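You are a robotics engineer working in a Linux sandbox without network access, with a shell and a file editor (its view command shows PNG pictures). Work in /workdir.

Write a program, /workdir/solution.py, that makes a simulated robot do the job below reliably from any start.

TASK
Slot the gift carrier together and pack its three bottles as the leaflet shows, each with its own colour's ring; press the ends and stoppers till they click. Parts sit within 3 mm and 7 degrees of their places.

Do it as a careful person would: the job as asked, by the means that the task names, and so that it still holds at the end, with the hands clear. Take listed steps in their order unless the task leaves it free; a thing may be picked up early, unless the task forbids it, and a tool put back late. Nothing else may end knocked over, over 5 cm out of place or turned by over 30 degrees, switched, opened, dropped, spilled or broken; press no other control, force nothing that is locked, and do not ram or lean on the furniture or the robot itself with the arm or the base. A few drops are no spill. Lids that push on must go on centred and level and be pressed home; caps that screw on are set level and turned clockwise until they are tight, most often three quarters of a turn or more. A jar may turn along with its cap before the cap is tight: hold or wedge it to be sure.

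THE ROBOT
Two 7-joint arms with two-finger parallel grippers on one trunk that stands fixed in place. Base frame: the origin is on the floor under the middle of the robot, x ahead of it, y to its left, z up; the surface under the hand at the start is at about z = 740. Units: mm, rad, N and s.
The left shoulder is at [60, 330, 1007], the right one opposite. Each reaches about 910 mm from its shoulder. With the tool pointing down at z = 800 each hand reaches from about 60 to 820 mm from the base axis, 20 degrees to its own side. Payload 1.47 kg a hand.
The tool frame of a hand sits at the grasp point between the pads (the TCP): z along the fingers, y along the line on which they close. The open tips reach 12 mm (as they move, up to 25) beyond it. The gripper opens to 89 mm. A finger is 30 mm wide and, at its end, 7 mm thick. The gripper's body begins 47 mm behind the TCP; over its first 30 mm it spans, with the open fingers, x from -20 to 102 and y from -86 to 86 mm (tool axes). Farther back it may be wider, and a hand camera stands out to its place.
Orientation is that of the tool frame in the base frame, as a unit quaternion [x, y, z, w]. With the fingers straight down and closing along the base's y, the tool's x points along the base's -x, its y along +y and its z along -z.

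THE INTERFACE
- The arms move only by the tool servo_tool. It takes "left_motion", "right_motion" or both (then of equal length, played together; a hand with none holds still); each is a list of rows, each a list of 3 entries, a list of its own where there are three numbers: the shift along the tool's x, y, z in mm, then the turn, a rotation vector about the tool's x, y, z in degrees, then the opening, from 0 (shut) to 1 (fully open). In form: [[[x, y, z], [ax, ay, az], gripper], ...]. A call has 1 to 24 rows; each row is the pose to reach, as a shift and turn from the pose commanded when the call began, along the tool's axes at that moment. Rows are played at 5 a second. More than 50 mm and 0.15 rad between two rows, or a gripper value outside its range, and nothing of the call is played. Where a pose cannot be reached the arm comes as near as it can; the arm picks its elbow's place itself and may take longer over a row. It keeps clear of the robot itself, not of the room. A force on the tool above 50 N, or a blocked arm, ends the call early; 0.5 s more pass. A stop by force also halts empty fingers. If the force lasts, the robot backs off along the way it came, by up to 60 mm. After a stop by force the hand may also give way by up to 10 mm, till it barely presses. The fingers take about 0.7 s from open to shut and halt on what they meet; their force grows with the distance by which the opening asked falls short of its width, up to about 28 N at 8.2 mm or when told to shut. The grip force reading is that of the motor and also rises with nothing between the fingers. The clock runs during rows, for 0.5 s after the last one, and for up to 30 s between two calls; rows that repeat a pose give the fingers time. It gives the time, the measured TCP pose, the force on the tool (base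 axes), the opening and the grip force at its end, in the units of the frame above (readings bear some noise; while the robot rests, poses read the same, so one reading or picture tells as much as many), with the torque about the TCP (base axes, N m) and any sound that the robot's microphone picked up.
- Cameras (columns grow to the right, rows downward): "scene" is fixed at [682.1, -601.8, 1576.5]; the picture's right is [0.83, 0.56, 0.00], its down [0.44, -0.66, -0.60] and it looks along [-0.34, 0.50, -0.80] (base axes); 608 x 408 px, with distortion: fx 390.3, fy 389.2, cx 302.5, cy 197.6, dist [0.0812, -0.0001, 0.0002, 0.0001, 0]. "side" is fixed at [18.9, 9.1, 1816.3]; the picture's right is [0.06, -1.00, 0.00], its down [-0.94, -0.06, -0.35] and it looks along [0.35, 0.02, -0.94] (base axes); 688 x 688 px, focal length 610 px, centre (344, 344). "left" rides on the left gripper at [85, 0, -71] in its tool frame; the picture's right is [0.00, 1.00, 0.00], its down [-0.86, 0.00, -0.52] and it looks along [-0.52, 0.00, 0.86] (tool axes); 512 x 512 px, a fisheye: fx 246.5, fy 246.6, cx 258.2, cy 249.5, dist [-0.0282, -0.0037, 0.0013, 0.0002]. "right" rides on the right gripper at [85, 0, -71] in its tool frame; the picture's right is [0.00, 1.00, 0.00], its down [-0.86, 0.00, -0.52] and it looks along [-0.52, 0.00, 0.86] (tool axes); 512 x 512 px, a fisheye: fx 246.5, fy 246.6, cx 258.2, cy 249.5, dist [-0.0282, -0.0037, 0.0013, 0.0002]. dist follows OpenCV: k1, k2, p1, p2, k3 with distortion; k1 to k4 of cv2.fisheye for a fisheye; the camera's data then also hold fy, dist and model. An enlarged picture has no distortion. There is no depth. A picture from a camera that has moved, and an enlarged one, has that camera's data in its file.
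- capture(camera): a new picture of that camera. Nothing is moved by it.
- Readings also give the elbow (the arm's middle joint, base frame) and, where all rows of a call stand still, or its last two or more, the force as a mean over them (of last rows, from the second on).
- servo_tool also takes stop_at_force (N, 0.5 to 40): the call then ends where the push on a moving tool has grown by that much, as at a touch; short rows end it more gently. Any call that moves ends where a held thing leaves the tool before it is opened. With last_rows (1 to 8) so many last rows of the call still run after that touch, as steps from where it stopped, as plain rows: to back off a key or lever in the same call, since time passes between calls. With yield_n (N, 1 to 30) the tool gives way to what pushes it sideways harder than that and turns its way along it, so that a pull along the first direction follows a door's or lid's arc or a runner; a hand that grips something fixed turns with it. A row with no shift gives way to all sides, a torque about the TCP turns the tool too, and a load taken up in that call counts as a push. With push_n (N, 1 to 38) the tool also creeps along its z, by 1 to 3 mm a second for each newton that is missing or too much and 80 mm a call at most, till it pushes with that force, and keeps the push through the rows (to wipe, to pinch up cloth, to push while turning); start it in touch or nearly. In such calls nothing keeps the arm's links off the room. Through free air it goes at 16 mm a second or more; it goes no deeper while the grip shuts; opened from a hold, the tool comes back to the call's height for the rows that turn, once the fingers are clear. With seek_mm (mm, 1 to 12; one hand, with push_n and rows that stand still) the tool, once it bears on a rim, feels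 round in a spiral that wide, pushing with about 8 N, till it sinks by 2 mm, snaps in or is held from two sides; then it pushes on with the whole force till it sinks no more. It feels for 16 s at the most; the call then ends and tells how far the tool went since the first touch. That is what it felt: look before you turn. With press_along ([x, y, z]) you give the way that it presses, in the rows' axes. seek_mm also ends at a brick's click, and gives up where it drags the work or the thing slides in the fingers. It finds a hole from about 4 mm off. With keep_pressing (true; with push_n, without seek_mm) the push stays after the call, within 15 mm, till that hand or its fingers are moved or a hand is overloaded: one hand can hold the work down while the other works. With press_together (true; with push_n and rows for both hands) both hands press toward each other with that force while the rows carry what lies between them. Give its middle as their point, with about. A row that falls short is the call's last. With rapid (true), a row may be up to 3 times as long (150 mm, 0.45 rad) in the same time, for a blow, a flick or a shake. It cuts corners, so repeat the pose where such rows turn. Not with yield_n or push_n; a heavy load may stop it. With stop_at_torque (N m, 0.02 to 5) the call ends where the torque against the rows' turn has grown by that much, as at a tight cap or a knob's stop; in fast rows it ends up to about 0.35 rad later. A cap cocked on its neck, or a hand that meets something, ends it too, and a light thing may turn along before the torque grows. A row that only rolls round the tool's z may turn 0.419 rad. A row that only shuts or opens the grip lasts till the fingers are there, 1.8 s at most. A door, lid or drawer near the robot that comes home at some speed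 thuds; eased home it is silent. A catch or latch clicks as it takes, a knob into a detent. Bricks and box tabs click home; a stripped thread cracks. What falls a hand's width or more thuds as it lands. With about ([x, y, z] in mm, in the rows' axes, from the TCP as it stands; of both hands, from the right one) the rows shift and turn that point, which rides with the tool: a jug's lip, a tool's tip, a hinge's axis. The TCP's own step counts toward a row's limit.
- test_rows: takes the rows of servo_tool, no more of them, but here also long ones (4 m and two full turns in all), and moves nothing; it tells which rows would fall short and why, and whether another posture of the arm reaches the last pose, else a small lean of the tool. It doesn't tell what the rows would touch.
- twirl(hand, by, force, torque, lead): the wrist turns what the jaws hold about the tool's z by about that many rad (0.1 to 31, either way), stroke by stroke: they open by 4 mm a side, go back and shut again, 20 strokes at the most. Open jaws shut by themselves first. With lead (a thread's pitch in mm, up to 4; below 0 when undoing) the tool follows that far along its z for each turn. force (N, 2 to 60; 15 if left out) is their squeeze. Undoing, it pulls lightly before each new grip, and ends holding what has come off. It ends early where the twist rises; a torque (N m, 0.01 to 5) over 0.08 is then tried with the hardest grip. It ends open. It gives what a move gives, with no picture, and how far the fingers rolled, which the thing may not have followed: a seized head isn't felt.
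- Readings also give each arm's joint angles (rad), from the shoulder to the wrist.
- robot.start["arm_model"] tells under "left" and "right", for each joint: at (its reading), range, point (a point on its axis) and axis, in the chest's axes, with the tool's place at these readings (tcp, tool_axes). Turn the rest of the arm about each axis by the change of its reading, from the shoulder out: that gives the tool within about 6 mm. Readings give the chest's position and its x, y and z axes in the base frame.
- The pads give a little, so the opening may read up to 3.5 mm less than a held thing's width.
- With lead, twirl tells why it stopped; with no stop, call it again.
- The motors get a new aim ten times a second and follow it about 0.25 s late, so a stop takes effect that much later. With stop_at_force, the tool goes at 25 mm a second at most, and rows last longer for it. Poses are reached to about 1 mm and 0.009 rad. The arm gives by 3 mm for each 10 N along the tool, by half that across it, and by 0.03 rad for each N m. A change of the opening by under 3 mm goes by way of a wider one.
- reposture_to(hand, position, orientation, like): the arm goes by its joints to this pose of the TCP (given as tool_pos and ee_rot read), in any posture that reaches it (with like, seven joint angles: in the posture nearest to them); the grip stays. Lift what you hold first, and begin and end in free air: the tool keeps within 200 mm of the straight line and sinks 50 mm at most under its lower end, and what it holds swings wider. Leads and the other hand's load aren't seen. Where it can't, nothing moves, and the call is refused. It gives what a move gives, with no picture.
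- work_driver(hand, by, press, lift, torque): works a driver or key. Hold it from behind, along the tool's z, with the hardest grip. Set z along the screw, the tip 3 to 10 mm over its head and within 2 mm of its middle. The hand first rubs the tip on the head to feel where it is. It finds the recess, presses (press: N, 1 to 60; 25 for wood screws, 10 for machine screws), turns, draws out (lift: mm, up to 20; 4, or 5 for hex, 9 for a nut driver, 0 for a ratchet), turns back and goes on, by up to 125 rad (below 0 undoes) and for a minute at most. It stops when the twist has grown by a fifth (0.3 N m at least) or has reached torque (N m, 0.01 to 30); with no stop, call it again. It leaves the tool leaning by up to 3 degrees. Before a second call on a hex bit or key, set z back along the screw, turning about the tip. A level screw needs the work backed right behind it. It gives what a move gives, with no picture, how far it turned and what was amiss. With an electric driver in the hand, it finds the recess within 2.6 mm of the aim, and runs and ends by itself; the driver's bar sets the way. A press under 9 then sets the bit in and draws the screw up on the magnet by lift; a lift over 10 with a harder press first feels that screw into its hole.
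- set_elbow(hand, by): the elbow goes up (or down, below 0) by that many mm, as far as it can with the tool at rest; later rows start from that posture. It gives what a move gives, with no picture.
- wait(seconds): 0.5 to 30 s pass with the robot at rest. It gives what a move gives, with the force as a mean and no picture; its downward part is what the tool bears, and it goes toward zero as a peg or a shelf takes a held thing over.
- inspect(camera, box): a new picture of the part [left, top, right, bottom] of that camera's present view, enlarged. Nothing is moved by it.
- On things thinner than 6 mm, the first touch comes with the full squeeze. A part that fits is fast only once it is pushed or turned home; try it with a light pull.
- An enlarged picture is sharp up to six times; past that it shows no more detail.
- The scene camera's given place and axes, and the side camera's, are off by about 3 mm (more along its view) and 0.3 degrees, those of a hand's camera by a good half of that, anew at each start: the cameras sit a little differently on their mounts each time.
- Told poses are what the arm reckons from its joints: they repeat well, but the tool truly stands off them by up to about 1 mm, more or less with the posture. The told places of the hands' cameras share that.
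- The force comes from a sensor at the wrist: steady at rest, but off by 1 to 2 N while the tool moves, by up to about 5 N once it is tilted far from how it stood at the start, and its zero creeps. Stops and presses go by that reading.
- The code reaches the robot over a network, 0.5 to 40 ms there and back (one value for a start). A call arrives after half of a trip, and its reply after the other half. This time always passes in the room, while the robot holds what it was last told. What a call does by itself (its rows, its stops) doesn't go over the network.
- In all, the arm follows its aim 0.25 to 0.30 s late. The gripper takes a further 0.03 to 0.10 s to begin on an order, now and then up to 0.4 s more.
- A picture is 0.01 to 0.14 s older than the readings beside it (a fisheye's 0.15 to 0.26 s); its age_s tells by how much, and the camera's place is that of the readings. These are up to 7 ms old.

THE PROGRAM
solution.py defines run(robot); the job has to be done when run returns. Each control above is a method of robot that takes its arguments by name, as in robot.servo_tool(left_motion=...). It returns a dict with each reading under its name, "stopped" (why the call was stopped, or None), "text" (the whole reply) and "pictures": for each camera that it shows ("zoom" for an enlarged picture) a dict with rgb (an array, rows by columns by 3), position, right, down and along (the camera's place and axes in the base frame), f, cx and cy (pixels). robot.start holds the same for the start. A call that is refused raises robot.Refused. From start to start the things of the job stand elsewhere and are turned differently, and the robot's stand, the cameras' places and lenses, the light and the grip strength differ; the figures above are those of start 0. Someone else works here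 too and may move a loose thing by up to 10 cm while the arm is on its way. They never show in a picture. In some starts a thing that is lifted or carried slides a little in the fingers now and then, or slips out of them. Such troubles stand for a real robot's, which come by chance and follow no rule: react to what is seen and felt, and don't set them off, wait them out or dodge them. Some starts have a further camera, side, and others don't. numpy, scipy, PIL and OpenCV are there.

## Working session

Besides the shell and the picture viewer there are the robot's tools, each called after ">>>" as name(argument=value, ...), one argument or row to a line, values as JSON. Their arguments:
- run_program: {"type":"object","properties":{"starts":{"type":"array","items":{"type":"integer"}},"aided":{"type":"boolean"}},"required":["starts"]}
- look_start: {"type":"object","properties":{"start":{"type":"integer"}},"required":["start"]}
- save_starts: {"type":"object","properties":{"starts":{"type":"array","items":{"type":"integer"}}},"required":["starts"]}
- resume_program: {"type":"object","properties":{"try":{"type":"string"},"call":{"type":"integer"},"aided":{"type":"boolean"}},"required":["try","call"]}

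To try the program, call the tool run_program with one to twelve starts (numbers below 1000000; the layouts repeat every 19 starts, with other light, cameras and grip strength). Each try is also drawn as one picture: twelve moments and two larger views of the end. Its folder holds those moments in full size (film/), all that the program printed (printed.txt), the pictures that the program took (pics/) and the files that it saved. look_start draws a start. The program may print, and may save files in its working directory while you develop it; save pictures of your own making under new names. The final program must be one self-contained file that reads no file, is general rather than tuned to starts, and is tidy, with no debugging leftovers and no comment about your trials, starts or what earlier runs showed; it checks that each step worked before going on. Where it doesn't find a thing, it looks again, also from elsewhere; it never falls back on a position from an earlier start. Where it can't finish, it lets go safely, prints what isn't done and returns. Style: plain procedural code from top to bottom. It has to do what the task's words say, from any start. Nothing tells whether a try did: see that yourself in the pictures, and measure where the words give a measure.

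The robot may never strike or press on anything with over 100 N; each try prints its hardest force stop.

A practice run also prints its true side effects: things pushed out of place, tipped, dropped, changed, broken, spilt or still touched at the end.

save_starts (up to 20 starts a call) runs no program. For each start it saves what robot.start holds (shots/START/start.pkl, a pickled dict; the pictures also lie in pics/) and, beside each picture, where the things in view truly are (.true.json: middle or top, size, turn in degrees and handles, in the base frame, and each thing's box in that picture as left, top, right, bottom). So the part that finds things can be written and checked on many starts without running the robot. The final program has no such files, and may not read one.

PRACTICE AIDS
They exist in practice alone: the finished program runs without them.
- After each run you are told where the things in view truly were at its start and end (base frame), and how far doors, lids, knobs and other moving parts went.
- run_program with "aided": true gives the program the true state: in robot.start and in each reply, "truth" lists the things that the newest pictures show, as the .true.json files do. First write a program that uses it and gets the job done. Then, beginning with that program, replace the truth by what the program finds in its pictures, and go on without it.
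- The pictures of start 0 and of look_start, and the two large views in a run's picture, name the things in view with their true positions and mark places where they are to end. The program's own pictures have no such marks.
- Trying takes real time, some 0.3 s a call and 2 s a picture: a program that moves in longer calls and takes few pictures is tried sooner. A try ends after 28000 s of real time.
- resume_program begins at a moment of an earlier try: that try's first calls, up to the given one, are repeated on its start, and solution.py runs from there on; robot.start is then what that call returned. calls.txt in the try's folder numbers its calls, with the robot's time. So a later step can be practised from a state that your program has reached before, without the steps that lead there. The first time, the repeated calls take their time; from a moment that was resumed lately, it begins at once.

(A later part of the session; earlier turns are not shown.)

```bash
cd /workdir && cat src/c_find.py src/d_plan.py
```

```text
# ---------------------------------------------------------------- finding the things

KIT = [("end", "light", 79, 100, 0), ("end", "light", 79, 52, 0), ("divider", "dark", 79, 4, 0),
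       ("divider", "dark", 79, -42, 0), ("side", "light", -76, 0, 90), ("side", "light", -121, 0, 90)]
WANTED = ([("floor", "dark", 1)] + [("bottle", colour, 1) for colour in BOTTLE_ORDER]
          + [("ring", colour, 1) for colour in BOTTLE_ORDER]
          + [("stopper", "dark", 3), ("peg", "green", 2), ("end", "light", 2), ("side", "light", 2),
             ("divider", "dark", 2), ("bar", "dark", 1)])
ROUND = ("bottle", "ring", "stopper", "peg")
LEAST_SCORE = {"floor": 2.3, "bottle": 1.85, "ring": 2.0, "stopper": 2.35, "peg": 2.0, "end": 2.1, "side": 2.3,
               "divider": 2.4, "bar": 2.3}
BAR_ON_EDGE = shift(y=6, z=8) @ turn(x=90)


def of_kind(things, kind, colour=None):
    return [thing for thing in things if thing["kind"] == kind and colour in (None, thing["colour"])]


def table_extent(views):
    """Near, far, right and left edge of the table top."""
    area, gap = (0, 1300, -1000, 1000), 5.0
    share = cv2.blur(plane_maps(views, area, TABLE, "table", gap)[0][0], (3, 3)) > 0.3
    _, labels, stats, _ = cv2.connectedComponentsWithStats(share.astype(np.uint8))
    share = np.isin(labels, 1 + np.flatnonzero(stats[1:, 4] > 0.15 * stats[1:, 4].max()))
    xs, ys = np.flatnonzero(share.sum(1) > 30), np.flatnonzero(share.sum(0) > 30)
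    return np.array([area[0] + gap * xs[0], area[0] + gap * xs[-1], area[2] + gap * ys[0], area[2] + gap * ys[-1]])


def ground_under(things, point):
    for tray_ in of_kind(things, "parts tray") + of_kind(things, "bottle tray"):
        if (np.abs(carry(inverse(tray_["pose"]), point)[:2]) < [146, 127]).all():
            return TRAY_FLOOR
    return TABLE


def stand_on_ground(thing, things):
    thing["pose"] = standing(*thing["pose"][:2, 3], ground_under(things, thing["pose"][:3, 3]), yaw_of(thing["pose"]))


def lift_onto_ground(thing, things, slack=0.0):
    lowest = carry(thing["pose"], SHAPES[thing["kind"]]["edges"][:, :3])[:, 2].min()
    thing["pose"] = shift(z=max(0.0, ground_under(things, thing["pose"][:3, 3]) - slack - lowest)) @ thing["pose"]


def find_leaflet(views, area):
    for score, pose in search(views, "leaflet", "paper", area, [TABLE], np.arange(-40, 41, 2), 1):
        leaflet = new_thing("leaflet", "paper", pose @ shift(-20) @ LEAFLET_LEAN)
        if score + measure([leaflet], views, [], (6, 6, 2, 0.5, 1, 2)) > 1.1:
            return [leaflet]
    return []


def find_trays(views, area, things):
    """Both trays, and the plates that stand in the holders of one of them."""
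    places = search(views, "parts tray", "grey", area, [TABLE], np.arange(-30, 31, 2), 12)
    trials = []
    for score, pose in places:
        group = [new_thing("parts tray", "grey", pose)]
        group += [new_thing(kind, colour, pose @ standing(x, y, 6, yaw)) for kind, colour, x, y, yaw in KIT]
        if score > 0.55 and all(np.abs(pose - trial[1][0]["pose"])[:2, 3].max() > 12 for trial in trials):
            trials.append((measure(group, views, things + group, (8, 8, 0.5, 0.1, 0.1, 2)), group))
    found = []
    if trials and max(trial[0] for trial in trials) > 0.3:
        group = max(trials, key=lambda trial: trial[0])[1]
        found = group[:1] + [plate_ for plate_ in group[1:]
                             if measure([plate_], views, things + group, (1, 1, 0.5, 0.2, 0.2, 0.5)) > 0.3]
    for score, pose in places:
        if score > 0.6 and all(np.abs(pose - tray_["pose"])[:2, 3].max() > 230 for tray_ in found[:1]):
            found.append(new_thing("bottle tray", "grey", pose))
            measure(found[-1:], views, things + found, (5, 3, 0.5, 0.1, 0.1, 1))
            break
    return found


def overlaps(thing, other):
    points = carry(thing["pose"], SHAPES[thing["kind"]]["edges"][:, :3])
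    points = carry(inverse(other["pose"]), points + 0.3 * (middle_of(thing)[0] - points))
    solids = SHAPES[other["kind"]]["solids"]
    offsets = np.abs(points[:, None] - solids[:, :3])
    offsets[..., 0] = np.where(solids[:, 6] > 0, np.hypot(offsets[..., 0], offsets[..., 1]), offsets[..., 0])
    return (offsets < solids[:, 3:6]).all(2).any(1).mean() > 0.25


def find_kind(views, kind, colour, area, things, count):
    """Up to that many things of the kind that are not yet among the things, the plainest first."""
    yaws = [0] if kind in ROUND else np.arange(0, 180, {"floor": 3, "end": 6, "divider": 5}.get(kind, 2))
    bases = {"bar": [TABLE + 2, TABLE + 14], "floor": [TABLE]}.get(kind, [TABLE + 3])
    solid = [other for other in things if "tray" not in other["kind"]]
    trials = []
    for score, pose in search(views, kind, colour, area, bases, yaws, count + (2 if kind in ROUND else 6)):
        for lie in [np.eye(4)] + [BAR_ON_EDGE] * (kind == "bar"):
            thing = new_thing(kind, colour, pose @ lie)
            if kind == "bar":
                met = measure([thing], views, things, (3, 3, 5, 1, 1.5, 1.5), pose)
            else:
                stand_on_ground(thing, things)
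                met = measure([thing], views, things, (3, 3, 1.5, 0.1, 0.1, 0.1 if kind in ROUND else 2))
            trials.append((score + 2 * met + colour_share(thing, views, things), thing))
            lift_onto_ground(thing, things)
    found = []
    for score, thing in sorted(trials, key=lambda trial: -trial[0]):
        if score > LEAST_SCORE[kind] and not any(overlaps(thing, other) for other in solid + found):
            found.append(thing)
    log('  find', colour, kind, np.array(sorted(-t[0] for t in trials)[:count + 3]) * -1, [at(t) for t in found[:count]])  #dev
    return found[:count]


def missing_from(things):
    return [(kind, colour, count - len(of_kind(things, kind, colour))) for kind, colour, count in WANTED
            if len(of_kind(things, kind, colour)) < count]


def find_things(views, table, things, only=None):
    """Adds to the things what they lack and the views show."""
    area = table + [4, -80, 10, -10]
    if not of_kind(things, "leaflet"):
        things += find_leaflet(views, area)
    for leaflet in of_kind(things, "leaflet"):
        views = [mask_out(view, SHAPES["leaflet"]["solids"], leaflet["pose"], 0) for view in views]
    if not only and not of_kind(things, "parts tray") + of_kind(things, "bottle tray"):
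        things += find_trays(views, area, things)
    for kind, colour, count in missing_from(things):
        if only in (None, kind):
            things += find_kind(views, kind, colour, area, things, count)


# ---------------------------------------------------------------- room to move
# The room is a map of heights. Copy n of it has everything grown by n cells.

MAP_CORNER, MAP_SIZE = np.array([-200.0, -1000.0]), (750, 1000)
SKINS = {kind: surface_points(shape["solids"], 1.4) for kind, shape in SHAPES.items()}
LOADS = {kind: surface_points(shape["solids"], 12.0) for kind, shape in SHAPES.items()}
CRUISE = 915.0
FINGERS_DOWN = np.diag([1.0, -1.0, -1.0, 1.0])


def map_cells(points):
    return tuple(np.clip(np.round((points[..., :2] - MAP_CORNER) / GRID).astype(int), 0, np.array(MAP_SIZE) - 1).T)


def room_maps(cell, without=()):
    heights = np.full(MAP_SIZE, cell["unseen"], np.float32)
    for thing in cell["things"]:
        if thing["state"] != "held" and not any(thing is other for other in without):
            points = carry(thing["pose"], SKINS[thing["kind"]])
            np.maximum.at(heights, map_cells(points), points[:, 2].astype(np.float32))
    back, left = map_cells(cell["table"][[1, 3]])
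    heights[back:], heights[:, left:] = 3000, 3000
    for shoulder in SHOULDER.values():
        cv2.circle(heights, [int(index) for index in map_cells(shoulder)[::-1]], int(95 / GRID), 1150, -1)
    maps = [heights]
    for level in range(12):
        grown = cv2.dilate(maps[-1], cv2.getStructuringElement((cv2.MORPH_RECT, cv2.MORPH_CROSS)[level % 2], (3, 3)))
        maps.append(grown + np.float32(GRID / 4) * (grown > TRAY_FLOOR + 2))
    return np.array(maps)


def clearance(maps, points):
    rows, columns = map_cells(points)
    return GRID * ((points[:, 2] > maps[:, rows, columns]).all(1).sum() - 1)


@lru_cache(None)
def hand_points(*widths):
    solids = [hand_solids(width) for width in widths]
    points = np.concatenate([surface_points(solids[0][:6], 9.0)]
                            + [surface_points(each[[6, 7, 11, 12]], 4.0) for each in solids]
                            + [surface_points(each[[8, 9, 10, 13, 14, 15]], 8.0) for each in solids])
    return points[(points[:, 2] > -112) | (np.abs(points[:, 0]) > 30)]


def tool_over(point, heading, tilt=0.0):
    """The tool with its camera toward the heading and its fingers leaning that way by the tilt."""
    return standing(*point, heading) @ turn(y=-tilt) @ FINGERS_DOWN


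def bearing_from(hand, point):
    return np.degrees(np.arctan2(*(point[:2] - SHOULDER[hand][:2])[::-1]))


def arm_joints(hand, tool):
    """The wrist, the elbow at its highest, and how much farther the arm could stretch."""
    shoulder, fingers = SHOULDER[hand], tool[:3, 2]
    flange = tool[:3, 3] - 247 * fingers
    outward = (flange - shoulder) * [1, 1, 0]
    wrist = flange - 76 * unit(outward - outward @ fingers * fingers)
    span, line = np.linalg.norm(wrist - shoulder), unit(wrist - shoulder)
    along = (297.7 ** 2 - 351.2 ** 2 + span ** 2) / (2 * span)
    elbow = shoulder + along * line + np.sqrt(max(297.7 ** 2 - along ** 2, 0)) * unit(UP - line[2] * line)
    folded = min((wrist - shoulder) @ unit(outward) - 110, span - 120,
                 np.linalg.norm((flange - shoulder * [1, -1, 1])[:2]) - 270)
    return wrist, elbow, min(649 - span, folded)


def arm_points(hand, tool):
    wrist, elbow, _ = arm_joints(hand, tool)
    angles = np.arange(12) * np.pi / 6
    sleeve = np.concatenate([np.c_[42 * np.cos(angles), 42 * np.sin(angles), np.full(12, z)] for z in (-150, -200, -250)])
    outer = unit(np.cross(UP, wrist - SHOULDER[hand])) * OUTWARD[hand]
    parts, asides = np.meshgrid(np.linspace(0, 0.8, 10), [-55, -20, 20, 55, 90, 120])
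    drops = np.where(np.abs(asides) < 30, 55, 35)
    forearm = wrist + parts[..., None] * (elbow - wrist) + asides[..., None] * outer - drops[..., None] * UP
    points = np.concatenate([carry(tool, sleeve), forearm.reshape(-1, 3)])
    return points[np.linalg.norm((points - SHOULDER[hand])[:, :2], axis=1) > 130]


def height_needed(maps, hand, tool, points):
    """How high the tool must be to pass here, with these points that ride with it."""
    points = np.concatenate([carry(tool, points), arm_points(hand, tool)])
    return tool[2, 3] + (maps[-1][map_cells(points)] + 14 - points[:, 2]).max()


def at_height(pose, height):
    return shift(z=height - pose[2, 3]) @ pose


def station_cost(maps, hand, tool, points):
    """How awkward it is to hold the tool there; infinite where it cannot be."""
    wrist, elbow, spare = arm_joints(hand, tool)
    roll = abs(wrap(yaw_of(tool) - bearing_from(hand, tool[:3, 3] - 247 * tool[:3, 2])))
    if spare < 14 or roll > 152:
        return np.inf
    room, arm_room = clearance(maps, carry(tool, points)), clearance(maps, arm_points(hand, tool))
    if room < 2 or arm_room < 6:
        return np.inf
    bend = np.degrees(np.arccos(unit(wrist - elbow) @ tool[:3, 2]))
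    crossing = max(0.0, -OUTWARD[hand] * tool[1, 3]) / 250
    return 10 / room + 30 / arm_room + 40 / spare + (roll / 150) ** 4 + max(0.0, 28 - bend) / 8 + crossing


def route(maps, hand, start, goal, points, roll=None):
    """Poses that lead from start to goal, over everything and round the shoulder; None if there are none."""
    ends = []
    for pose in (start, goal):
        bearing = bearing_from(hand, pose[:3, 3])
        ends.append(np.r_[bearing, np.linalg.norm((pose[:3, 3] - SHOULDER[hand])[:2]), pose[2, 3],
                          wrap(yaw_of(pose) - bearing), untwist(turn(z=-yaw_of(pose)) @ pose @ FINGERS_DOWN)[3:]])
    if roll is not None:
        ends[0][3] = roll + wrap(ends[0][3] - roll)
    change = ends[1] - ends[0]
    best = np.inf, None
    for pull, lateness in product((0, 70, -70, 150, -150, 250), (1, 3, 1 / 3)):
        length = np.linalg.norm((goal - start)[:2, 3]) * 1.2 + 3 * abs(pull) + 4 * np.abs(change[3:]).max()
        poses = []
        for part in np.linspace(0, 1, int(length / 16) + 2):
            bearing, radius, height = ends[0][:3] + part * change[:3]
            turned = 1 - (1 - part) ** (1 / lateness) if lateness < 1 else part ** lateness
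            radius -= pull * min(1.0, 4 * part, 4 * (1 - part))
            heading, *lean = ends[0][3:] + turned * change[3:]
            poses.append(standing(*SHOULDER[hand][:2], height, bearing) @ standing(radius, 0, 0, heading)
                         @ turn(*lean) @ FINGERS_DOWN)
        needs = np.array([max(pose[2, 3], height_needed(maps, hand, pose, points)) for pose in poses])
        needs = np.maximum(needs, np.maximum(np.r_[needs[1:], 0], np.r_[0, needs[:-1]]))
        needs = np.minimum(np.maximum.accumulate(needs), np.maximum.accumulate(needs[::-1])[::-1])
        lowest = max(pose[2, 3] - carry(pose, points)[:, 2].min() for pose in (start, goal))
        for cruise in (CRUISE + lowest, CRUISE + lowest - 70, 0):
            raised = [at_height(pose, max(height, cruise)) for pose, height in zip(poses, needs)]
            spare = min(arm_joints(hand, pose)[2] for pose in raised)
            if spare > 20:
                break
        cost = 60 / spare + needs.max() / 200 + abs(pull) / 150 + 0.3 * (lateness != 1)
        if spare > 6 and cost < best[0]:
            best = cost, raised
        if spare > 40 and needs.max() < 1200:
            break
    return best[1]


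# ---------------------------------------------------------------- grips and places
# For each kind: its width, the height of the fingertips on it, and the places along it.

GRIPS = {"end": (9.0, 174.0, [0]), "side": (6.0, 24.0, [-23, -3]), "divider": (6.0, 24.0, [0]),
         "bottle": (26.0, 131.0, [0]), "ring": (46.0, 2.0, [0]), "stopper": (27.5, 13.5, [0]),
         "peg": (13.0, 23.0, [0]), "bar": (16.0, 2.0, [0, -45, 45, -90, 90]),
         "bar on edge": (12.0, 8.5, [0, -60, 60, -100, 100])}
TILTS = {0: 0.0, 14: 2.0, 27: 4.0, 38: 7.0, -14: 3.0, -27: 6.0}
BAR_TRAVEL = 236.0


def grip_pose(kind, along, tilt):
    """The tool in the thing's frame. A leaning finger's low corner stays near the same height."""
    width, tips, _ = GRIPS[kind]
    corner = np.sign(tilt) * min(10.0, abs(tilt) / 2) * (kind in ("ring", "stopper", "peg", "bar"))
    tips += (15.5 - abs(corner)) * np.sin(np.radians(abs(tilt))) * (corner != 0) * 0.8
    return tool_over((along, 0, tips), 0, tilt) @ shift(corner, 0, -finger_reach(width))


def turns_of(kind):
    return range(0, 360, 15 if kind in ROUND else 180)


def rise_cost(maps, hand, tool, points):
    spare = arm_joints(hand, at_height(tool, max(tool[2, 3] + 40, height_needed(maps, hand, tool, points))))[2]
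    return 15 / spare if spare > 8 else np.inf


def loaded_points(kind, grip):
    return np.concatenate([hand_points(GRIPS[kind][0])[::3], carry(inverse(grip), LOADS[kind])])


def best_pick(maps, hand, thing, grip):
    width, load, options = GRIPS[thing["kind"]][0], loaded_points(thing["kind"], grip), []
    for angle in turns_of(thing["kind"]):
        tool = thing["pose"] @ turn(z=angle) @ grip
        for gap, extra in ((16.0, 0.0), (8.0, 1.5)):
            cost = station_cost(maps, hand, tool, hand_points(width + gap, width)) + extra
            if cost < np.inf:
                options.append((cost + rise_cost(maps, hand, tool, load), {"turn": angle, "opening": width + gap}))
    return min(options, key=lambda option: option[0], default=(np.inf, None))


def best_place(maps, hand, kind, grip, place):
    """A place holds the thing's pose there, the gate's offset from that, and heights to let go at."""
    fingers, load, options = hand_points(GRIPS[kind][0] + 7), loaded_points(kind, grip), []
    for angle in turns_of(kind):
        seat = place["pose"] @ turn(z=angle)
        gate = shift(*(place["pose"][:3, :3] @ place["gate"])) @ seat
        if place.get("threaded"):
            stages = [seat @ shift(np.sign(grip[0, 3]) * back) for back in np.linspace(0, BAR_TRAVEL, 7)]
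            gate = stages[-1] @ shift(np.sign(grip[0, 3]) * 15)
            cost = max(station_cost(maps, hand, stage @ grip, fingers[fingers[:, 2] < -15]) for stage in stages)
            options.append((cost + rise_cost(maps, hand, gate @ grip, load), {"seat": seat, "gate": gate, "drop": 0}))
        for drop in place["drops"]:
            cost = station_cost(maps, hand, shift(z=drop) @ seat @ grip, fingers) + (drop - place["drops"][0]) / 10
            if cost < np.inf:
                cost += rise_cost(maps, hand, gate @ grip, load) + place.get("shun", np.zeros(3)) @ (seat @ grip)[:3, 0]
                options.append((cost, {"seat": seat, "gate": gate, "drop": drop}))
    return min(options, key=lambda option: option[0], default=(np.inf, None))


def plan_move(cell, thing, place):
    """The least awkward way to take the thing to the place in one grip, or None."""
    kind, maps, options = thing["kind"], room_maps(cell, [thing]), []
    place_maps = room_maps(cell, [thing] + place["beside"]) if place.get("beside") else maps
    for hand, along, tilt in product(HANDS, place.get("alongs", GRIPS[kind][2]), TILTS):
        if any(option["cost"] < TILTS[tilt] + 3.5 for option in options):
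            continue
        grip = grip_pose(kind, along, tilt)
        cost, pick = best_pick(maps, hand, thing, grip)
        if cost < np.inf:
            more, put = best_place(place_maps, hand, kind, grip, place)
            if more < np.inf:
                cost += more + TILTS[tilt] + abs(along) / 100
                options.append(dict(pick, **put, cost=cost, hand=hand, grip=grip, tilt=tilt, along=along))
    for plan in sorted(options, key=lambda option: option["cost"])[:8]:
        start = shift(z=30) @ thing["pose"] @ turn(z=plan["turn"]) @ plan["grip"]
        if route(maps, plan["hand"], start, plan["gate"] @ plan["grip"], loaded_points(kind, plan["grip"])):
            return plan
    return None


def can_take(cell, thing):
    maps = room_maps(cell, [thing])
    return any(best_pick(maps, hand, thing, grip_pose(thing["kind"], along, tilt))[0] < np.inf
               for tilt, along, hand in product(TILTS, GRIPS[thing["kind"]][2], HANDS))


def can_place(cell, kind, place):
    maps = room_maps(cell, place.get("beside", []))
    hands = HANDS[:1] if kind in ("end", "divider") else HANDS
    return any(best_place(maps, hand, kind, grip_pose(kind, along, tilt), place)[0] < np.inf
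               for tilt, along, hand in product(TILTS, place.get("alongs", GRIPS[kind][2]), hands))


def room_on_ground(cell, maps, kind, pose):
    """The room round such a thing if it stood there; below zero where it could not."""
    points = carry(pose, LOADS[kind][LOADS[kind][:, 2] < 13] * [1, 1, 0]) + 2.5 * UP
    near, _, right, _ = cell["table"]
    if points[:, 0].min() < near + 8 or points[:, 1].min() < right + 8 or maps[0][map_cells(points)].min() < pose[2, 3] - 3:
        return -GRID
    return clearance(maps, points)


def distance_to_carrier(floor, points):
    return np.linalg.norm(np.maximum(np.abs(carry(inverse(floor["pose"]), points)[:, :2]) - [112, 46], 0), axis=1).min()


def free_spots(cell, thing, kind, floors):
    """Places to set the thing down, away from the carrier, the handiest first."""
    maps, spots = room_maps(cell, [thing]), []
    near, _, right, left = cell["table"]
    apart = 130 if kind == "bottle" else 75
    for x, y, yaw in np.random.default_rng(0).uniform([max(near, 280), right, 0], [720, left - 130, 180], (5000, 3)):
        pose = standing(x, y, ground_under(cell["things"], (x, y, 0)), yaw)
        room = room_on_ground(cell, maps, kind, pose)
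        if room >= 16 and all(distance_to_carrier(floor, carry(pose, LOADS[kind])) > apart for floor in floors):
            spots.append((np.hypot(x - 480, 0.6 * y) + 12 * (24 - room), pose))
    chosen = []
    for _, pose in sorted(spots, key=lambda spot: spot[0]):
        if len(chosen) < 30 and all(np.linalg.norm((pose - other)[:2, 3]) > 35 for other in chosen):
            chosen.append(pose)
    return chosen


def carrier_steps():
    """Kind, colour and pose on the floor of each part, in the leaflet's order."""
    cells = dict(zip(BOTTLE_ORDER, (62.4, 0.0, -62.4)))
    outer_first = sorted(cells, key=lambda colour: -abs(cells[colour]))
    return ([("end", "light", standing(x, 0, 5, 90)) for x in (94.5, -94.5)]
            + [("side", "light", standing(0, y, 23.5)) for y in (31, -31)]
            + [("divider", "dark", standing(x, 0, 33.5, 90)) for x in (31.25, -31.25)]
            + [("bottle", colour, standing(cells[colour], 0, 16)) for colour in outer_first]
            + [("ring", colour, standing(cells[colour], 0, 124)) for colour in cells]
            + [("stopper", "dark", standing(x, 0, 154)) for x in cells.values()]
            + [("bar", "dark", standing(0, 0, 192))]
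            + [("peg", "green", standing(x, 0, 186)) for x in (106.6, -106.6)])


def place_on_carrier(things, kind, seat):
    floor = of_kind(things, "floor")[0]["pose"]
    inward = inverse(seat)[:3, :3] @ [-np.sign(seat[0, 3]), 0, 0]
    place = {"pose": floor @ seat, "gate": np.array([0.0, 0.0, 35.0]), "drops": [0.0]}
    if kind == "side":
        place["gate"] = np.array([0.0, 16 * np.sign(seat[1, 3]), 76.0])
    if kind == "divider":
        place.update(gate=31 * inward + 62 * UP, beside=[end for end in of_kind(things, "end") if end["state"] == "set"])
    if kind == "bottle":
        place["gate"] = 30 * inward + 95 * UP
    if kind == "ring":
        place.update(gate=8 * inward + 65 * UP, drops=[5.0, 12.0, 20.0])
    if kind == "bar":
        place.update(threaded=True, alongs=[-117, 117], drops=[])
    if kind == "peg":
        place.update(gate=45 * UP - 8 * inward, drops=[9.0, 11.5], shun=floor[:3, :3] @ inward)
    return place


def plan_step(cell, kind, colour, seat):
    """The best plan for a step, and the loose thing that it takes."""
    place = place_on_carrier(cell["things"], kind, seat)
    loose = [thing for thing in of_kind(cell["things"], kind, colour) if thing["state"] == "loose"]
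    plans = [(plan_move(cell, thing, place) if thing["pose"][2, 2] > 0.9 else None, thing) for thing in loose]
    return min(plans, key=lambda option: option[0]["cost"] if option[0] else np.inf, default=(None, None))


def rehearse(cell):
    """Goes through the rest of the job in thought. Yields each step that has no plan: its world, thing and place."""
    world = dict(cell, things=[dict(thing, real=thing) for thing in cell["things"]])
    for kind, colour, seat in cell["steps"]:
        plan, thing = plan_step(world, kind, colour, seat)
        place = place_on_carrier(world["things"], kind, seat)
        if thing and not plan:
            yield world, thing, place
        if thing:
            thing.update(pose=place["pose"], state="set")
```

```bash
cd /workdir && cat src/e_move.py
```

```text
# ---------------------------------------------------------------- moving
# The cell is a dict of all that is known: the robot, its last reply, the things and each hand's state.

WIDEST = 88.8


def call(cell, control, **arguments):
    reply = getattr(cell["robot"], control)(**arguments)
    cell["reply"].update(reply)
    return reply


def tool_pose(cell, hand):
    pose = shift(*cell["reply"][hand + "_tool_pos"])
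    pose[:3, :3] = Rotation.from_quat(cell["reply"][hand + "_ee_rot"]).as_matrix()
    return pose


def grip_width(cell, hand):
    return cell["reply"][hand + "_grip_width"]


def still_held(cell, hand):
    return -3.8 < grip_width(cell, hand) - GRIPS[cell["held"][hand]["kind"]][0] < 2.5


def follow_hand(cell, hand):
    held = cell["held"][hand]
    if held:
        held["pose"] = tool_pose(cell, hand) @ inverse(held["grip"])


def play(cell, hand, poses, **limits):
    """Sends the poses as rows; True if the tool got to the last one."""
    opening = float(np.clip(cell["opening"][hand] / WIDEST, 0, 1))
    for first in range(0, len(poses), 24):
        back, batch = inverse(cell["aim"][hand]), poses[first:first + 24]
        rows = [[six[:3].tolist(), six[3:].tolist(), opening] for six in (untwist(back @ pose) for pose in batch)]
        reply = call(cell, "servo_tool", **{hand + "_motion": rows}, **limits)
        cell["clicked"] |= "snap" in reply["text"] or "click" in reply["text"]
        follow_hand(cell, hand)
        lag = untwist(inverse(batch[-1]) @ tool_pose(cell, hand))
        logcall(cell, hand, rows, limits, lag)  #dev
        if reply["stopped"] or np.linalg.norm(lag[:3]) > 12 or np.linalg.norm(lag[3:]) > 4:
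            cell["aim"][hand] = tool_pose(cell, hand)
            return False
        at_rest = first + 24 >= len(poses) and not limits
        cell["aim"][hand] = batch[-1] @ twist(0.25 * at_rest * lag)
    return True


def along_path(start, waypoints, stride):
    """Evenly spaced poses from the start through the waypoints."""
    corners = [start] + list(waypoints)
    steps = [untwist(inverse(first) @ second) for first, second in zip(corners, corners[1:])]
    marks = np.cumsum([0] + [max(np.linalg.norm(step[:3]) / stride, np.linalg.norm(step[3:]) / 7.5, 1e-6)
                             for step in steps])
    poses = []
    for mark in np.linspace(0, marks[-1], int(marks[-1]) + 2)[1:]:
        index = min(np.searchsorted(marks, mark), len(steps)) - 1
        poses.append(corners[index] @ twist(steps[index] * (mark - marks[index]) / (marks[index + 1] - marks[index])))
    return poses


def move(cell, hand, *waypoints, stride=25.0, rest=1, **limits):
    poses = along_path(cell["aim"][hand], waypoints, stride)
    return play(cell, hand, poses + poses[-1:] * rest, **limits)


def set_fingers(cell, hand, opening):
    cell["opening"][hand] = opening
    play(cell, hand, [cell["aim"][hand]] * 4)


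def riding_points(cell, hand):
    held = cell["held"][hand]
    if held:
        return loaded_points(held["kind"], held["grip"])
    return hand_points(round(grip_width(cell, hand) / 10) * 10.0, round(cell["opening"][hand] / 10) * 10.0)[::2]


def raise_elbow(cell, hand):
    sag = arm_joints(hand, tool_pose(cell, hand))[1][2] - cell["reply"][hand + "_elbow"][2]
    if sag > 15:
        call(cell, "set_elbow", hand=hand, by=float(sag))
        log('   elbow', hand, round(sag), cell["reply"][hand + "_elbow"])  #dev


def fly(cell, hand, goal, descend=True):
    """Takes the hand up, over everything and down to the goal; True if it got there."""
    maps = room_maps(cell)
    for _ in range(2):
        roll = OUTWARD[hand] * np.degrees(cell["reply"][hand + "_joint angles"][6])
        poses = route(maps, hand, cell["aim"][hand], goal, riding_points(cell, hand), roll)
        if not poses:
            log('   NO ROUTE', hand, goal[:3, 3])  #dev
            return False
        rise = along_path(cell["aim"][hand], poses[:1], 35.0)
        if poses[0][2, 3] > cell["aim"][hand][2, 3] + 3:
            rise += rise[-1:]
        over = along_path(poses[0], poses[1:], 40.0)
        there = poses[-1][2, 3] < goal[2, 3] + 5
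        if play(cell, hand, rise + over + [goal if there else poses[-1]] * 2):
            raise_elbow(cell, hand)
            return there or not descend or move(cell, hand, goal, rest=2)
        if cell["held"][hand] and not still_held(cell, hand):
            break
        raise_elbow(cell, hand)
    return False


def park(cell, hand):
    aside = min(cell["table"][3] - 215, 430) if hand == "left" else -450
    if not cell["parked"][hand]:
        cell["parked"][hand] = fly(cell, hand, tool_over((340, aside, 1130), 0))


def travel(cell, hand, goal, descend=True):
    park(cell, HANDS[hand == "left"])
    cell["parked"][hand] = False
    return fly(cell, hand, goal, descend)


# ---------------------------------------------------------------- looking

MOUNT = shift(85, 0, -71.2) @ turn(y=-31.17) @ turn(z=90)
WIDE_BOX = [116, 110, 396, 390]


def view_of(cell, hand, picture):
    tool = tool_pose(cell, hand)
    view = {"rgb": picture["rgb"].astype(np.float32), "hand": hand, "tool": tool, "pose": tool @ cell["mount"][hand],
            "focal": np.array([picture["f"], picture.get("fy", picture["f"])]), "table": cell["tint"].get(hand),
            "centre": np.array([picture["cx"], picture["cy"]]), "dist": picture.get("dist", [0, 0]),
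            "model": picture.get("model"), "clear": np.ones(picture["rgb"].shape[:2], bool)}
    keepview(view, grip_width(cell, hand))  #dev
    gripper = np.delete(hand_solids(grip_width(cell, hand)), [3, 4, 5], 0)
    return mask_out(view, gripper, tool, 0.3 if hand in cell["trued"] else 2.5)


def look(cell, hand, points=None):
    """An enlarged picture from the hand's camera: of the points, or else of all before it."""
    box_ = WIDE_BOX
    if points is not None:
        lens = dict(cell["lens"][hand], pose=tool_pose(cell, hand) @ cell["mount"][hand])
        pixels = np.clip(project(lens, points), 60, 450)
        middle, half = (pixels.min(0) + pixels.max(0)) / 2, np.clip(np.ptp(pixels, axis=0).max() / 2 + 10, 45, 150)
        middle = np.clip(middle, 60 + half, 450 - half)
        box_ = [int(value) for value in (*(middle - half), *(middle + half))]
    return view_of(cell, hand, call(cell, "inspect", camera=hand, box=box_)["pictures"]["zoom"])


def around(point, radius):
    return point + radius * np.r_[np.eye(3)[:2], -np.eye(3)[:2]]


def outline_of(thing):
    return carry(thing["pose"], LOADS[thing["kind"]])


def look_down_at(cell, x, y, heading=0.0):
    hand = "left" if y > 0 else "right"
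    camera = tool_over((0, 0, 0), heading, 31)
    goal = shift(*(np.array([max(x, 420), y, 1210]) - carry(camera, MOUNT[:3, 3]))) @ camera
    while arm_joints(hand, goal)[2] < 30 and goal[0, 3] > 440:
        goal = shift(-15, 0.02 * (SHOULDER[hand][1] - y)) @ goal
    cell["opening"][hand] = WIDEST
    return [look(cell, hand)] if travel(cell, hand, goal) else []


def true_camera(cell, hand, floor):
    """Finds how the camera really sits on the hand, from pictures of the floor taken all round."""
    offset = (floor["pose"][:3, 3] - SHOULDER[hand]) * [1, 1, 0]
    spot = SHOULDER[hand] + unit(offset) * min(np.linalg.norm(offset), 600)
    maps, views, cell["opening"][hand] = room_maps(cell), [], WIDEST
    for roll in (115, 0, -115):
        high = tool_over((*spot[:2], 1060), bearing_from(hand, spot) + roll)
        low = at_height(high, max(830, height_needed(maps, hand, high, hand_points(WIDEST))))
        if travel(cell, hand, high):
            views.append(look(cell, hand, outline_of(floor)))
            if low[2, 3] < 1010 and move(cell, hand, low, stride=40.0, rest=2):
                views.append(look(cell, hand, outline_of(floor)))
    if len(views) > 2:
        others = [thing for thing in cell["things"] if thing is not floor]
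        seen = dict(floor, base=TABLE)
        measure([seen], views, others, (4, 4, 0.5, 0.1, 0.1, 1.5))
        cell["mount"][hand] = true_mount(cell["mount"][hand], views, [seen], others)
        cell["trued"].append(hand)
        log('  mount', hand, untwist(inverse(MOUNT) @ cell["mount"][hand]), at(seen), [round(v["tool"][2, 3]) for v in views])  #dev
    return views


def search_table(cell, views, only=None):
    """Finds what is missing in the views, and looks from further places while anything still is."""
    near, _, right, left = cell["table"]
    for depth, heading, columns in ((None, 0, 0), (280, 0, 4), (130, 35, 5), (420, -35, 5)):
        for y in np.linspace(left - 270, right + 190, columns):
            views += look_down_at(cell, near + depth, y, heading)
        views[:] = [dict(view, pose=view["tool"] @ cell["mount"][view["hand"]]) for view in views]
        if views:
            find_things(views, cell["table"], cell["things"], only)
        if not [lack for lack in missing_from(cell["things"]) if only in (None, lack[0])]:
            return True
    return False


def survey(cell):
    """Learns where the table and the things are, and how the cameras sit."""
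    wide = []
    for hand in HANDS:
        move(cell, hand, at_height(cell["aim"][hand], max(cell["aim"][hand][2, 3], 1060)))
    for hand in HANDS:
        fly(cell, hand, tool_over((400, OUTWARD[hand] * 215, 1105), 0, 31))
        wide.append(view_of(cell, hand, call(cell, "capture", camera=hand)["pictures"][hand]))
        cell["lens"][hand] = wide[-1]
        wide[-1]["table"] = cell["tint"][hand] = table_colour(wide[-1:])
    near, _, right, left = cell["table"] = table_extent(wide)
    log('table', cell["table"], cell["tint"])  #dev
    views = []
    columns = np.linspace(left - 290, right + 210, 4)
    for column, depth in ((0, 120), (0, 380), (1, 380), (1, 120), (3, 120), (3, 380), (2, 380), (2, 120)):
        views += look_down_at(cell, near + depth, columns[column])
    for hand in HANDS:
        own = [view for view in views + wide if view["hand"] == hand]
        cell["tint"][hand] = table_colour(own)
        for view in own:
            view["table"] = cell["tint"][hand]
    find_things(views, cell["table"], cell["things"])
    if not missing_from(cell["things"]) or search_table(cell, views, "floor"):
        tall = [lack for lack in missing_from(cell["things"]) if lack[0] in ("end", "bottle")]
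        cell["unseen"] = 965.0 if tall else 800.0
        for hand in HANDS[::-1]:
            views += true_camera(cell, hand, of_kind(cell["things"], "floor")[0])
    cell["things"], cell["unseen"] = of_kind(cell["things"], "leaflet"), 965.0
    complete = search_table(cell, views)
    cell["unseen"] = TABLE
    log('world', [(t["kind"], at(t)) for t in cell["things"] if t["kind"] not in ROUND])  #dev
    return complete


def new_cell(robot):
    cell = {"robot": robot, "reply": dict(robot.start), "things": [], "unseen": 1000.0, "clicked": False, "trued": [],
            "lens": {}, "tint": {}, "mount": dict.fromkeys(HANDS, MOUNT), "held": dict.fromkeys(HANDS),
            "opening": dict.fromkeys(HANDS, 0.0), "parked": dict.fromkeys(HANDS, False),
            "steps": carrier_steps(), "rearranged": True, "clearings": 0}
    cell["aim"] = {hand: tool_pose(cell, hand) for hand in HANDS}
    cell["table"] = np.array([200.0, 890.0, -750.0, max(530.0, cell["aim"]["left"][1, 3] + 125)])
    return cell
```

```bash
cd /workdir && cat src/f_work.py
```

```text
# ---------------------------------------------------------------- keeping track

def built_parts(cell):
    return of_kind(cell["things"], "floor") + [thing for thing in cell["things"] if thing["state"] == "set"]


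def forget(cell, thing):
    cell["things"][:] = [other for other in cell["things"] if other is not thing]


def sighted(cell, group, views, spread, least=0.6):
    """Measures the group, if the views show it near where it is believed to be."""
    before = [thing["pose"] for thing in group]
    met = measure(group, views, cell["things"], spread)
    share = max(colour_share(thing, views, cell["things"]) for thing in group)
    log(f'   see v{views[-1]["n"]}', group[0]["kind"], len(group), f'met {met:.2f} share {share:.2f}', at(group[0]), untwist(inverse(before[0]) @ group[0]["pose"]).round(1), told(cell, group[0]))  #dev
    shot(cell, views[-1])  #dev
    if met > least and share > 0.3:
        return True
    for thing, pose in zip(group, before):
        thing["pose"] = pose
    return False


def find_again(cell, thing):
    """Looks for a thing that is not where it was: first near by, then over the whole table."""
    x, y, _ = thing["pose"][:3, 3]
    forget(cell, thing)
    cell["unseen"] = 900.0
    views = look_down_at(cell, x + 30, y + 70) + look_down_at(cell, x + 30, y - 70)
    found = search_table(cell, views, thing["kind"].split()[0])
    cell.update(unseen=TABLE, rearranged=True)
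    return found


def find_carrier(cell):
    """Looks for the floor, and what stands on it, round about where it was; gives the views if it is found."""
    parts = built_parts(cell)
    before, others = parts[0]["pose"], [thing for thing in cell["things"] if thing["state"] == "loose"]
    x, y, _ = before[:3, 3]
    cell["unseen"] = 965.0
    views = look_down_at(cell, x + 30, y + 90) + look_down_at(cell, x + 30, y - 90)
    cell["unseen"] = TABLE
    places = search(views, "floor", "dark", [x - 140, x + 140, y - 140, y + 140], [TABLE], np.arange(0, 180, 3), 6)
    trials = []
    for pose in [before] + [pose for _, pose in places]:
        pose = standing(*pose[:3, 3], yaw_of(before) + wrap(yaw_of(pose) - yaw_of(before), 180))
        group = [dict(part, pose=pose @ inverse(before) @ part["pose"]) for part in parts]
        rest = [thing for thing in others if thing is not parts[0]]
        trials.append((measure(group, views, rest + group, (4, 4, 0.5, 0.1, 0.1, 2)), group))
    met, group = max(trials, key=lambda trial: trial[0])
    log('  CARRIER', np.array([t[0] for t in trials]), at(group[0]))  #dev
    if met > 0.45:
        cell["rearranged"] |= np.linalg.norm((group[0]["pose"] - before)[:2, 3]) > 6
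        for part, seen in zip(parts, group):
            part["pose"] = seen["pose"]
    return views if met > 0.45 else []


def sight_carrier(cell, view, spread):
    parts = built_parts(cell)
    floor = parts[0]["pose"]
    levelled = standing(*floor[:2, 3], (floor[2, 3] + TABLE) / 2, yaw_of(floor)) @ inverse(floor)
    for part in parts:
        part["pose"] = levelled @ part["pose"]
    return sighted(cell, parts, [view], (spread, spread, 0.5, 0.1, 0.1, spread / 2), 0.45)


# How far a held thing may have sunk; its spread sideways, downward and in its swing; how likely that is.
SLIDES = ((0, 0.6, 0.6, 0.4, 0.05), (7, 0.6, 5.0, 3.0, 0.0), (19, 0.6, 5.0, 3.0, -0.02), (0, 3.0, 3.0, 5.0, -0.02))


def sight_held(cell, hand, view):
    """Measures how the held thing sits in the fingers; it may have slid or swung between them."""
    thing, trials = cell["held"][hand], []
    frame = view["tool"] @ shift(z=10)
    for sunk, aside, down, swing, bonus in SLIDES:
        thing["pose"] = shift(z=-sunk) @ view["tool"] @ inverse(thing["grip"])
        met = measure([thing], [view], cell["things"], (aside, 0.3, down, 0.3, swing, 0.3), frame)
        trials.append((met + bonus, thing["pose"]))
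    met, pose = max(trials, key=lambda trial: trial[0])
    log(f'   held v{view["n"]}', thing["kind"], np.array([t[0] for t in trials]), untwist(inverse(frame) @ pose @ thing["grip"] @ shift(z=10)).round(1), told(cell, dict(thing, pose=pose)))  #dev
    if met > 0.4:
        thing["grip"] = inverse(pose) @ view["tool"]
    follow_hand(cell, hand)
    shot(cell, view)  #dev


# ---------------------------------------------------------------- taking and letting go

def top_of(kind):
    solids = SHAPES[kind]["solids"]
    return (solids[:, 2] + solids[:, 5]).max()


def let_go(cell, hand, state, aside=np.zeros(3)):
    """Opens the fingers a little and draws them up off the thing."""
    thing = cell["held"][hand]
    width, tips, _ = GRIPS[thing["kind"]]
    cell["held"][hand], thing["state"] = None, state
    set_fingers(cell, hand, width + (5.5 if thing["kind"] == "divider" else 7))
    clear = shift(z=top_of(thing["kind"]) - tips + 14) @ cell["aim"][hand]
    move(cell, hand, clear, clear, shift(*aside) @ clear, stride=12.0, rest=0)


def pick(cell, thing, plan):
    """Looks at the thing twice on the way down, grips it and lifts it; True if it is held."""
    hand, kind = plan["hand"], thing["kind"]
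    width, tips, _ = GRIPS[kind]
    hold, above = turn(z=plan["turn"]) @ plan["grip"], shift(z=top_of(kind) - tips + 16)
    cell["opening"][hand] = plan["opening"]
    if not travel(cell, hand, above @ thing["pose"] @ hold, descend=False):
        return False
    views = []
    for radius, spread in ((100, 2.5), (35 if kind in ROUND else 60, 1.2)):
        if views and not move(cell, hand, above @ thing["pose"] @ hold, rest=2):
            return False
        spot = carry(thing["pose"] @ turn(z=plan["turn"]), (plan["along"], 0, tips))
        views.append(look(cell, hand, np.r_[around(spot, radius), [spot + above[:3, 3], spot - tips * UP]]))
        turning = 0.05 if kind in ROUND else spread / 2
        if not sighted(cell, [thing], views, (spread, spread, 1.0, 0.1, 0.3 if kind == "bar" else 0.1, turning)):
            find_again(cell, thing)
            return False
    lift_onto_ground(thing, cell["things"], 0.5)
    goal, thing["rested"] = thing["pose"] @ hold, thing["pose"]
    if move(cell, hand, above @ goal, goal, stride=8.0, stop_at_force=7):
        set_fingers(cell, hand, 0.0)
        slack = untwist(inverse(goal) @ tool_pose(cell, hand)) * [1, 0, 1, 0, 1, 0]
        cell["held"][hand] = thing
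        thing.update(state="held", grip=plan["grip"] @ twist(slack))
        if still_held(cell, hand):
            move(cell, hand, shift(z=28) @ cell["aim"][hand], stride=5.0, stop_at_force=20)
        devheld(cell, hand)  #dev
        if still_held(cell, hand):
            return True
    cell["held"][hand] = None
    thing.update(state="loose", pose=thing["rested"])
    set_fingers(cell, hand, plan["opening"])
    move(cell, hand, above @ goal)
    return False


# ---------------------------------------------------------------- fitting parts
# For each kind: how far above its seat it meets a rim, the play along and across it,
# the force that counts as a touch, and the force that seats it.

FITS = {"end": (11.0, 1.8, 0.6, 4.0, 16.0), "side": (50.0, 2.2, 2.2, 7.0, 11.0), "divider": (40.0, 2.2, 2.2, 6.0, 10.0),
        "bottle": (69.5, 2.0, 2.0, 4.0, 8.0), "ring": (42.0, 1.8, 1.8, 3.0, 3.0), "stopper": (12.0, 1.3, 1.3, 4.0, 16.0),
        "peg": (16.0, 1.0, 1.0, 3.0, 4.0)}
CLICKING = ("end", "stopper")


def nudge(vector, point, pivot):
    """The motion that takes the point along by the vector: a shift, or a turn about the pivot."""
    if pivot is None:
        return shift(*vector)
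    lever = point - pivot
    return shift(*pivot) @ turn(*np.degrees(np.cross(lever, vector) / (lever @ lever))) @ shift(*-pivot)


def feel_in(cell, hand, touch, tip, axes, play_, force, pivot=None, tries=8):
    """Tries the likeliest spots for an opening until the tip goes in.

    At the tool pose touch, the tip (tool frame) is believed to be at the opening's mouth.
    The axes are two directions across the opening and the way in.
    """
    offsets = np.stack(np.meshgrid(*[np.arange(-20, 21) / 4] * 2, indexing="ij"), -1)
    square = (offsets ** 2).sum(2)
    belief = np.exp(-square / 2 / 0.6 ** 2) + 0.04 * np.exp(-square / 2 / 1.8 ** 2)
    mouth, back = carry(touch, tip), shift(*-3 * axes[2])
    for _ in range(tries):
        chance = gaussian_filter(belief, np.array(play_) * 3, mode="constant")
        wanted = offsets.reshape(-1, 2)[chance.argmax()]
        ready = back @ nudge(wanted @ axes[:2], mouth, pivot) @ touch
        move(cell, hand, ready, stride=12.0)
        for _ in range(3):
            miss = wanted - axes[:2] @ (carry(tool_pose(cell, hand), tip) - mouth)
            if (np.abs(miss) < np.maximum(0.3, np.array(play_) * 0.4)).all():
                break
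            move(cell, hand, nudge(miss @ axes[:2], mouth, pivot) @ cell["aim"][hand])
        ready = cell["aim"][hand]
        move(cell, hand, shift(*8 * axes[2]) @ ready, stride=2.0, stop_at_force=force)
        reached = axes @ (carry(tool_pose(cell, hand), tip) - mouth)
        log('   feel', wanted, reached)  #dev
        if not still_held(cell, hand):
            return False
        if reached[2] > 2.8:
            return True
        fitting = np.clip(0.5 + (play_ - np.abs(offsets - reached[:2])) / 0.8, 0, 1).prod(2)
        belief *= 1 - 0.9 * fitting
        move(cell, hand, shift(*-(reached[2] + 3) * axes[2]) @ cell["aim"][hand], rest=0)
    return False


def fit_part(cell, hand, anchor, seat, drop):
    """Lowers the held part into its seat on the anchor; True once it is home."""
    thing = cell["held"][hand]
    height, *play_, light, firm = FITS[thing["kind"]]
    for _ in range(4):
        move(cell, hand, anchor["pose"] @ seat @ shift(z=height + 7) @ thing["grip"], stride=15.0, rest=2)
        mouth = carry(anchor["pose"] @ seat, height * UP)
        view = look(cell, hand, np.r_[around(mouth, 30 if anchor["kind"] != "floor" else 65), outline_of(thing)])
        sight_carrier(cell, view, 1.0)
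        if anchor["kind"] == "bottle":
            sighted(cell, [anchor], [view], (0.7, 0.7, 0.4, 0.5, 0.5, 0.05))
        if anchor["kind"] == "bar":
            sighted(cell, [anchor], [view], (1.0, 0.6, 0.5, 0.1, 0.2, 0.3))
        sight_held(cell, hand, view)
        home = anchor["pose"] @ seat
        tip, axes = inverse(thing["grip"])[:3, 3], (home[:3, :3] * [1, 1, -1]).T
        cell["clicked"] = False
        if feel_in(cell, hand, home @ shift(z=height) @ thing["grip"], tip, axes, play_, light, tries=5):
            beyond = -drop if drop else 2.5 + firm / 3
            to_go = axes[2] @ (home[:3, 3] - thing["pose"][:3, 3])
            move(cell, hand, shift(*(to_go + beyond) * axes[2]) @ cell["aim"][hand], stride=4.0, stop_at_force=firm)
            to_go = axes[2] @ (home[:3, 3] - thing["pose"][:3, 3])
            log('   home?', round(to_go, 1), cell["clicked"])  #dev
            if cell["clicked"] or to_go < (1.5 if thing["kind"] in CLICKING else drop + 2.2 if drop else 9.0):
                return True
            move(cell, hand, shift(*(to_go - height - 7) * axes[2]) @ cell["aim"][hand], stride=5.0, stop_at_force=12)
        if not still_held(cell, hand):
            break
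    return False


def thread_bar(cell, hand, home, tail):
    """Passes the held bar through the holes of both ends; True once it lies centred."""
    bar = cell["held"][hand]
    axes = np.array([home[:3, 1], home[:3, 2], -tail * home[:3, 0]])
    tip = carry(inverse(bar["grip"]), (-120 * tail, 0, 6))
    first = home @ shift(219 * tail) @ bar["grip"]
    if not feel_in(cell, hand, first, tip, axes, (1.8, 0.7), 3.0, first[:3, 3], tries=14):
        return False
    hole = carry(home, (94.5 * tail, 0, 6))
    entered = tool_pose(cell, hand)
    level = shift(*(184 - axes[2] @ (entered - first)[:3, 3]) * axes[2]) @ entered
    if not move(cell, hand, level, stride=5.0, stop_at_force=4):
        return False
    if not feel_in(cell, hand, shift(*5 * axes[2]) @ level, tip, axes, (1.8, 0.7), 3.0, hole, tries=14):
        return False
    for _ in range(3):
        to_go = axes[2] @ (home[:3, 3] - bar["pose"][:3, 3])
        log('   bar to go', round(to_go, 1))  #dev
        if abs(to_go) < 0.4:
            break
        move(cell, hand, shift(*to_go * axes[2]) @ cell["aim"][hand], stride=4.0, stop_at_force=5)
    return abs(axes[2] @ (home[:3, 3] - bar["pose"][:3, 3])) < 1.5


def fit_bar(cell, hand, seat):
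    """Looks at the carrier and the held bar and threads it; draws it out again where that fails."""
    bar, floor = cell["held"][hand], of_kind(cell["things"], "floor")[0]
    tail = np.sign(bar["grip"][0, 3])
    for _ in range(2):
        if not fly(cell, hand, floor["pose"] @ seat @ shift(60 * tail, 0, 50) @ bar["grip"]):
            break
        view = look(cell, hand)
        if not sight_carrier(cell, view, 2.5):
            break
        sight_held(cell, hand, view)
        home = floor["pose"] @ seat
        if not fly(cell, hand, home @ shift(234 * tail) @ bar["grip"]):
            break
        if thread_bar(cell, hand, home, tail):
            return True
        way_out = (234 - tail * carry(inverse(home), bar["pose"][:3, 3])[0]) * tail * home[:3, 0]
        if not still_held(cell, hand) or not move(cell, hand, shift(*way_out) @ cell["aim"][hand], stride=5.0, stop_at_force=6):
            break
    return False


def anchor_for(cell, kind, seat):
    """The part on which one of this kind is seated."""
    parts = of_kind(built_parts(cell), {"ring": "bottle", "stopper": "bottle", "peg": "bar"}.get(kind, "floor"))
    return min(parts, key=lambda part: abs(part["seat"][0, 3] - seat[0, 3]))
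```

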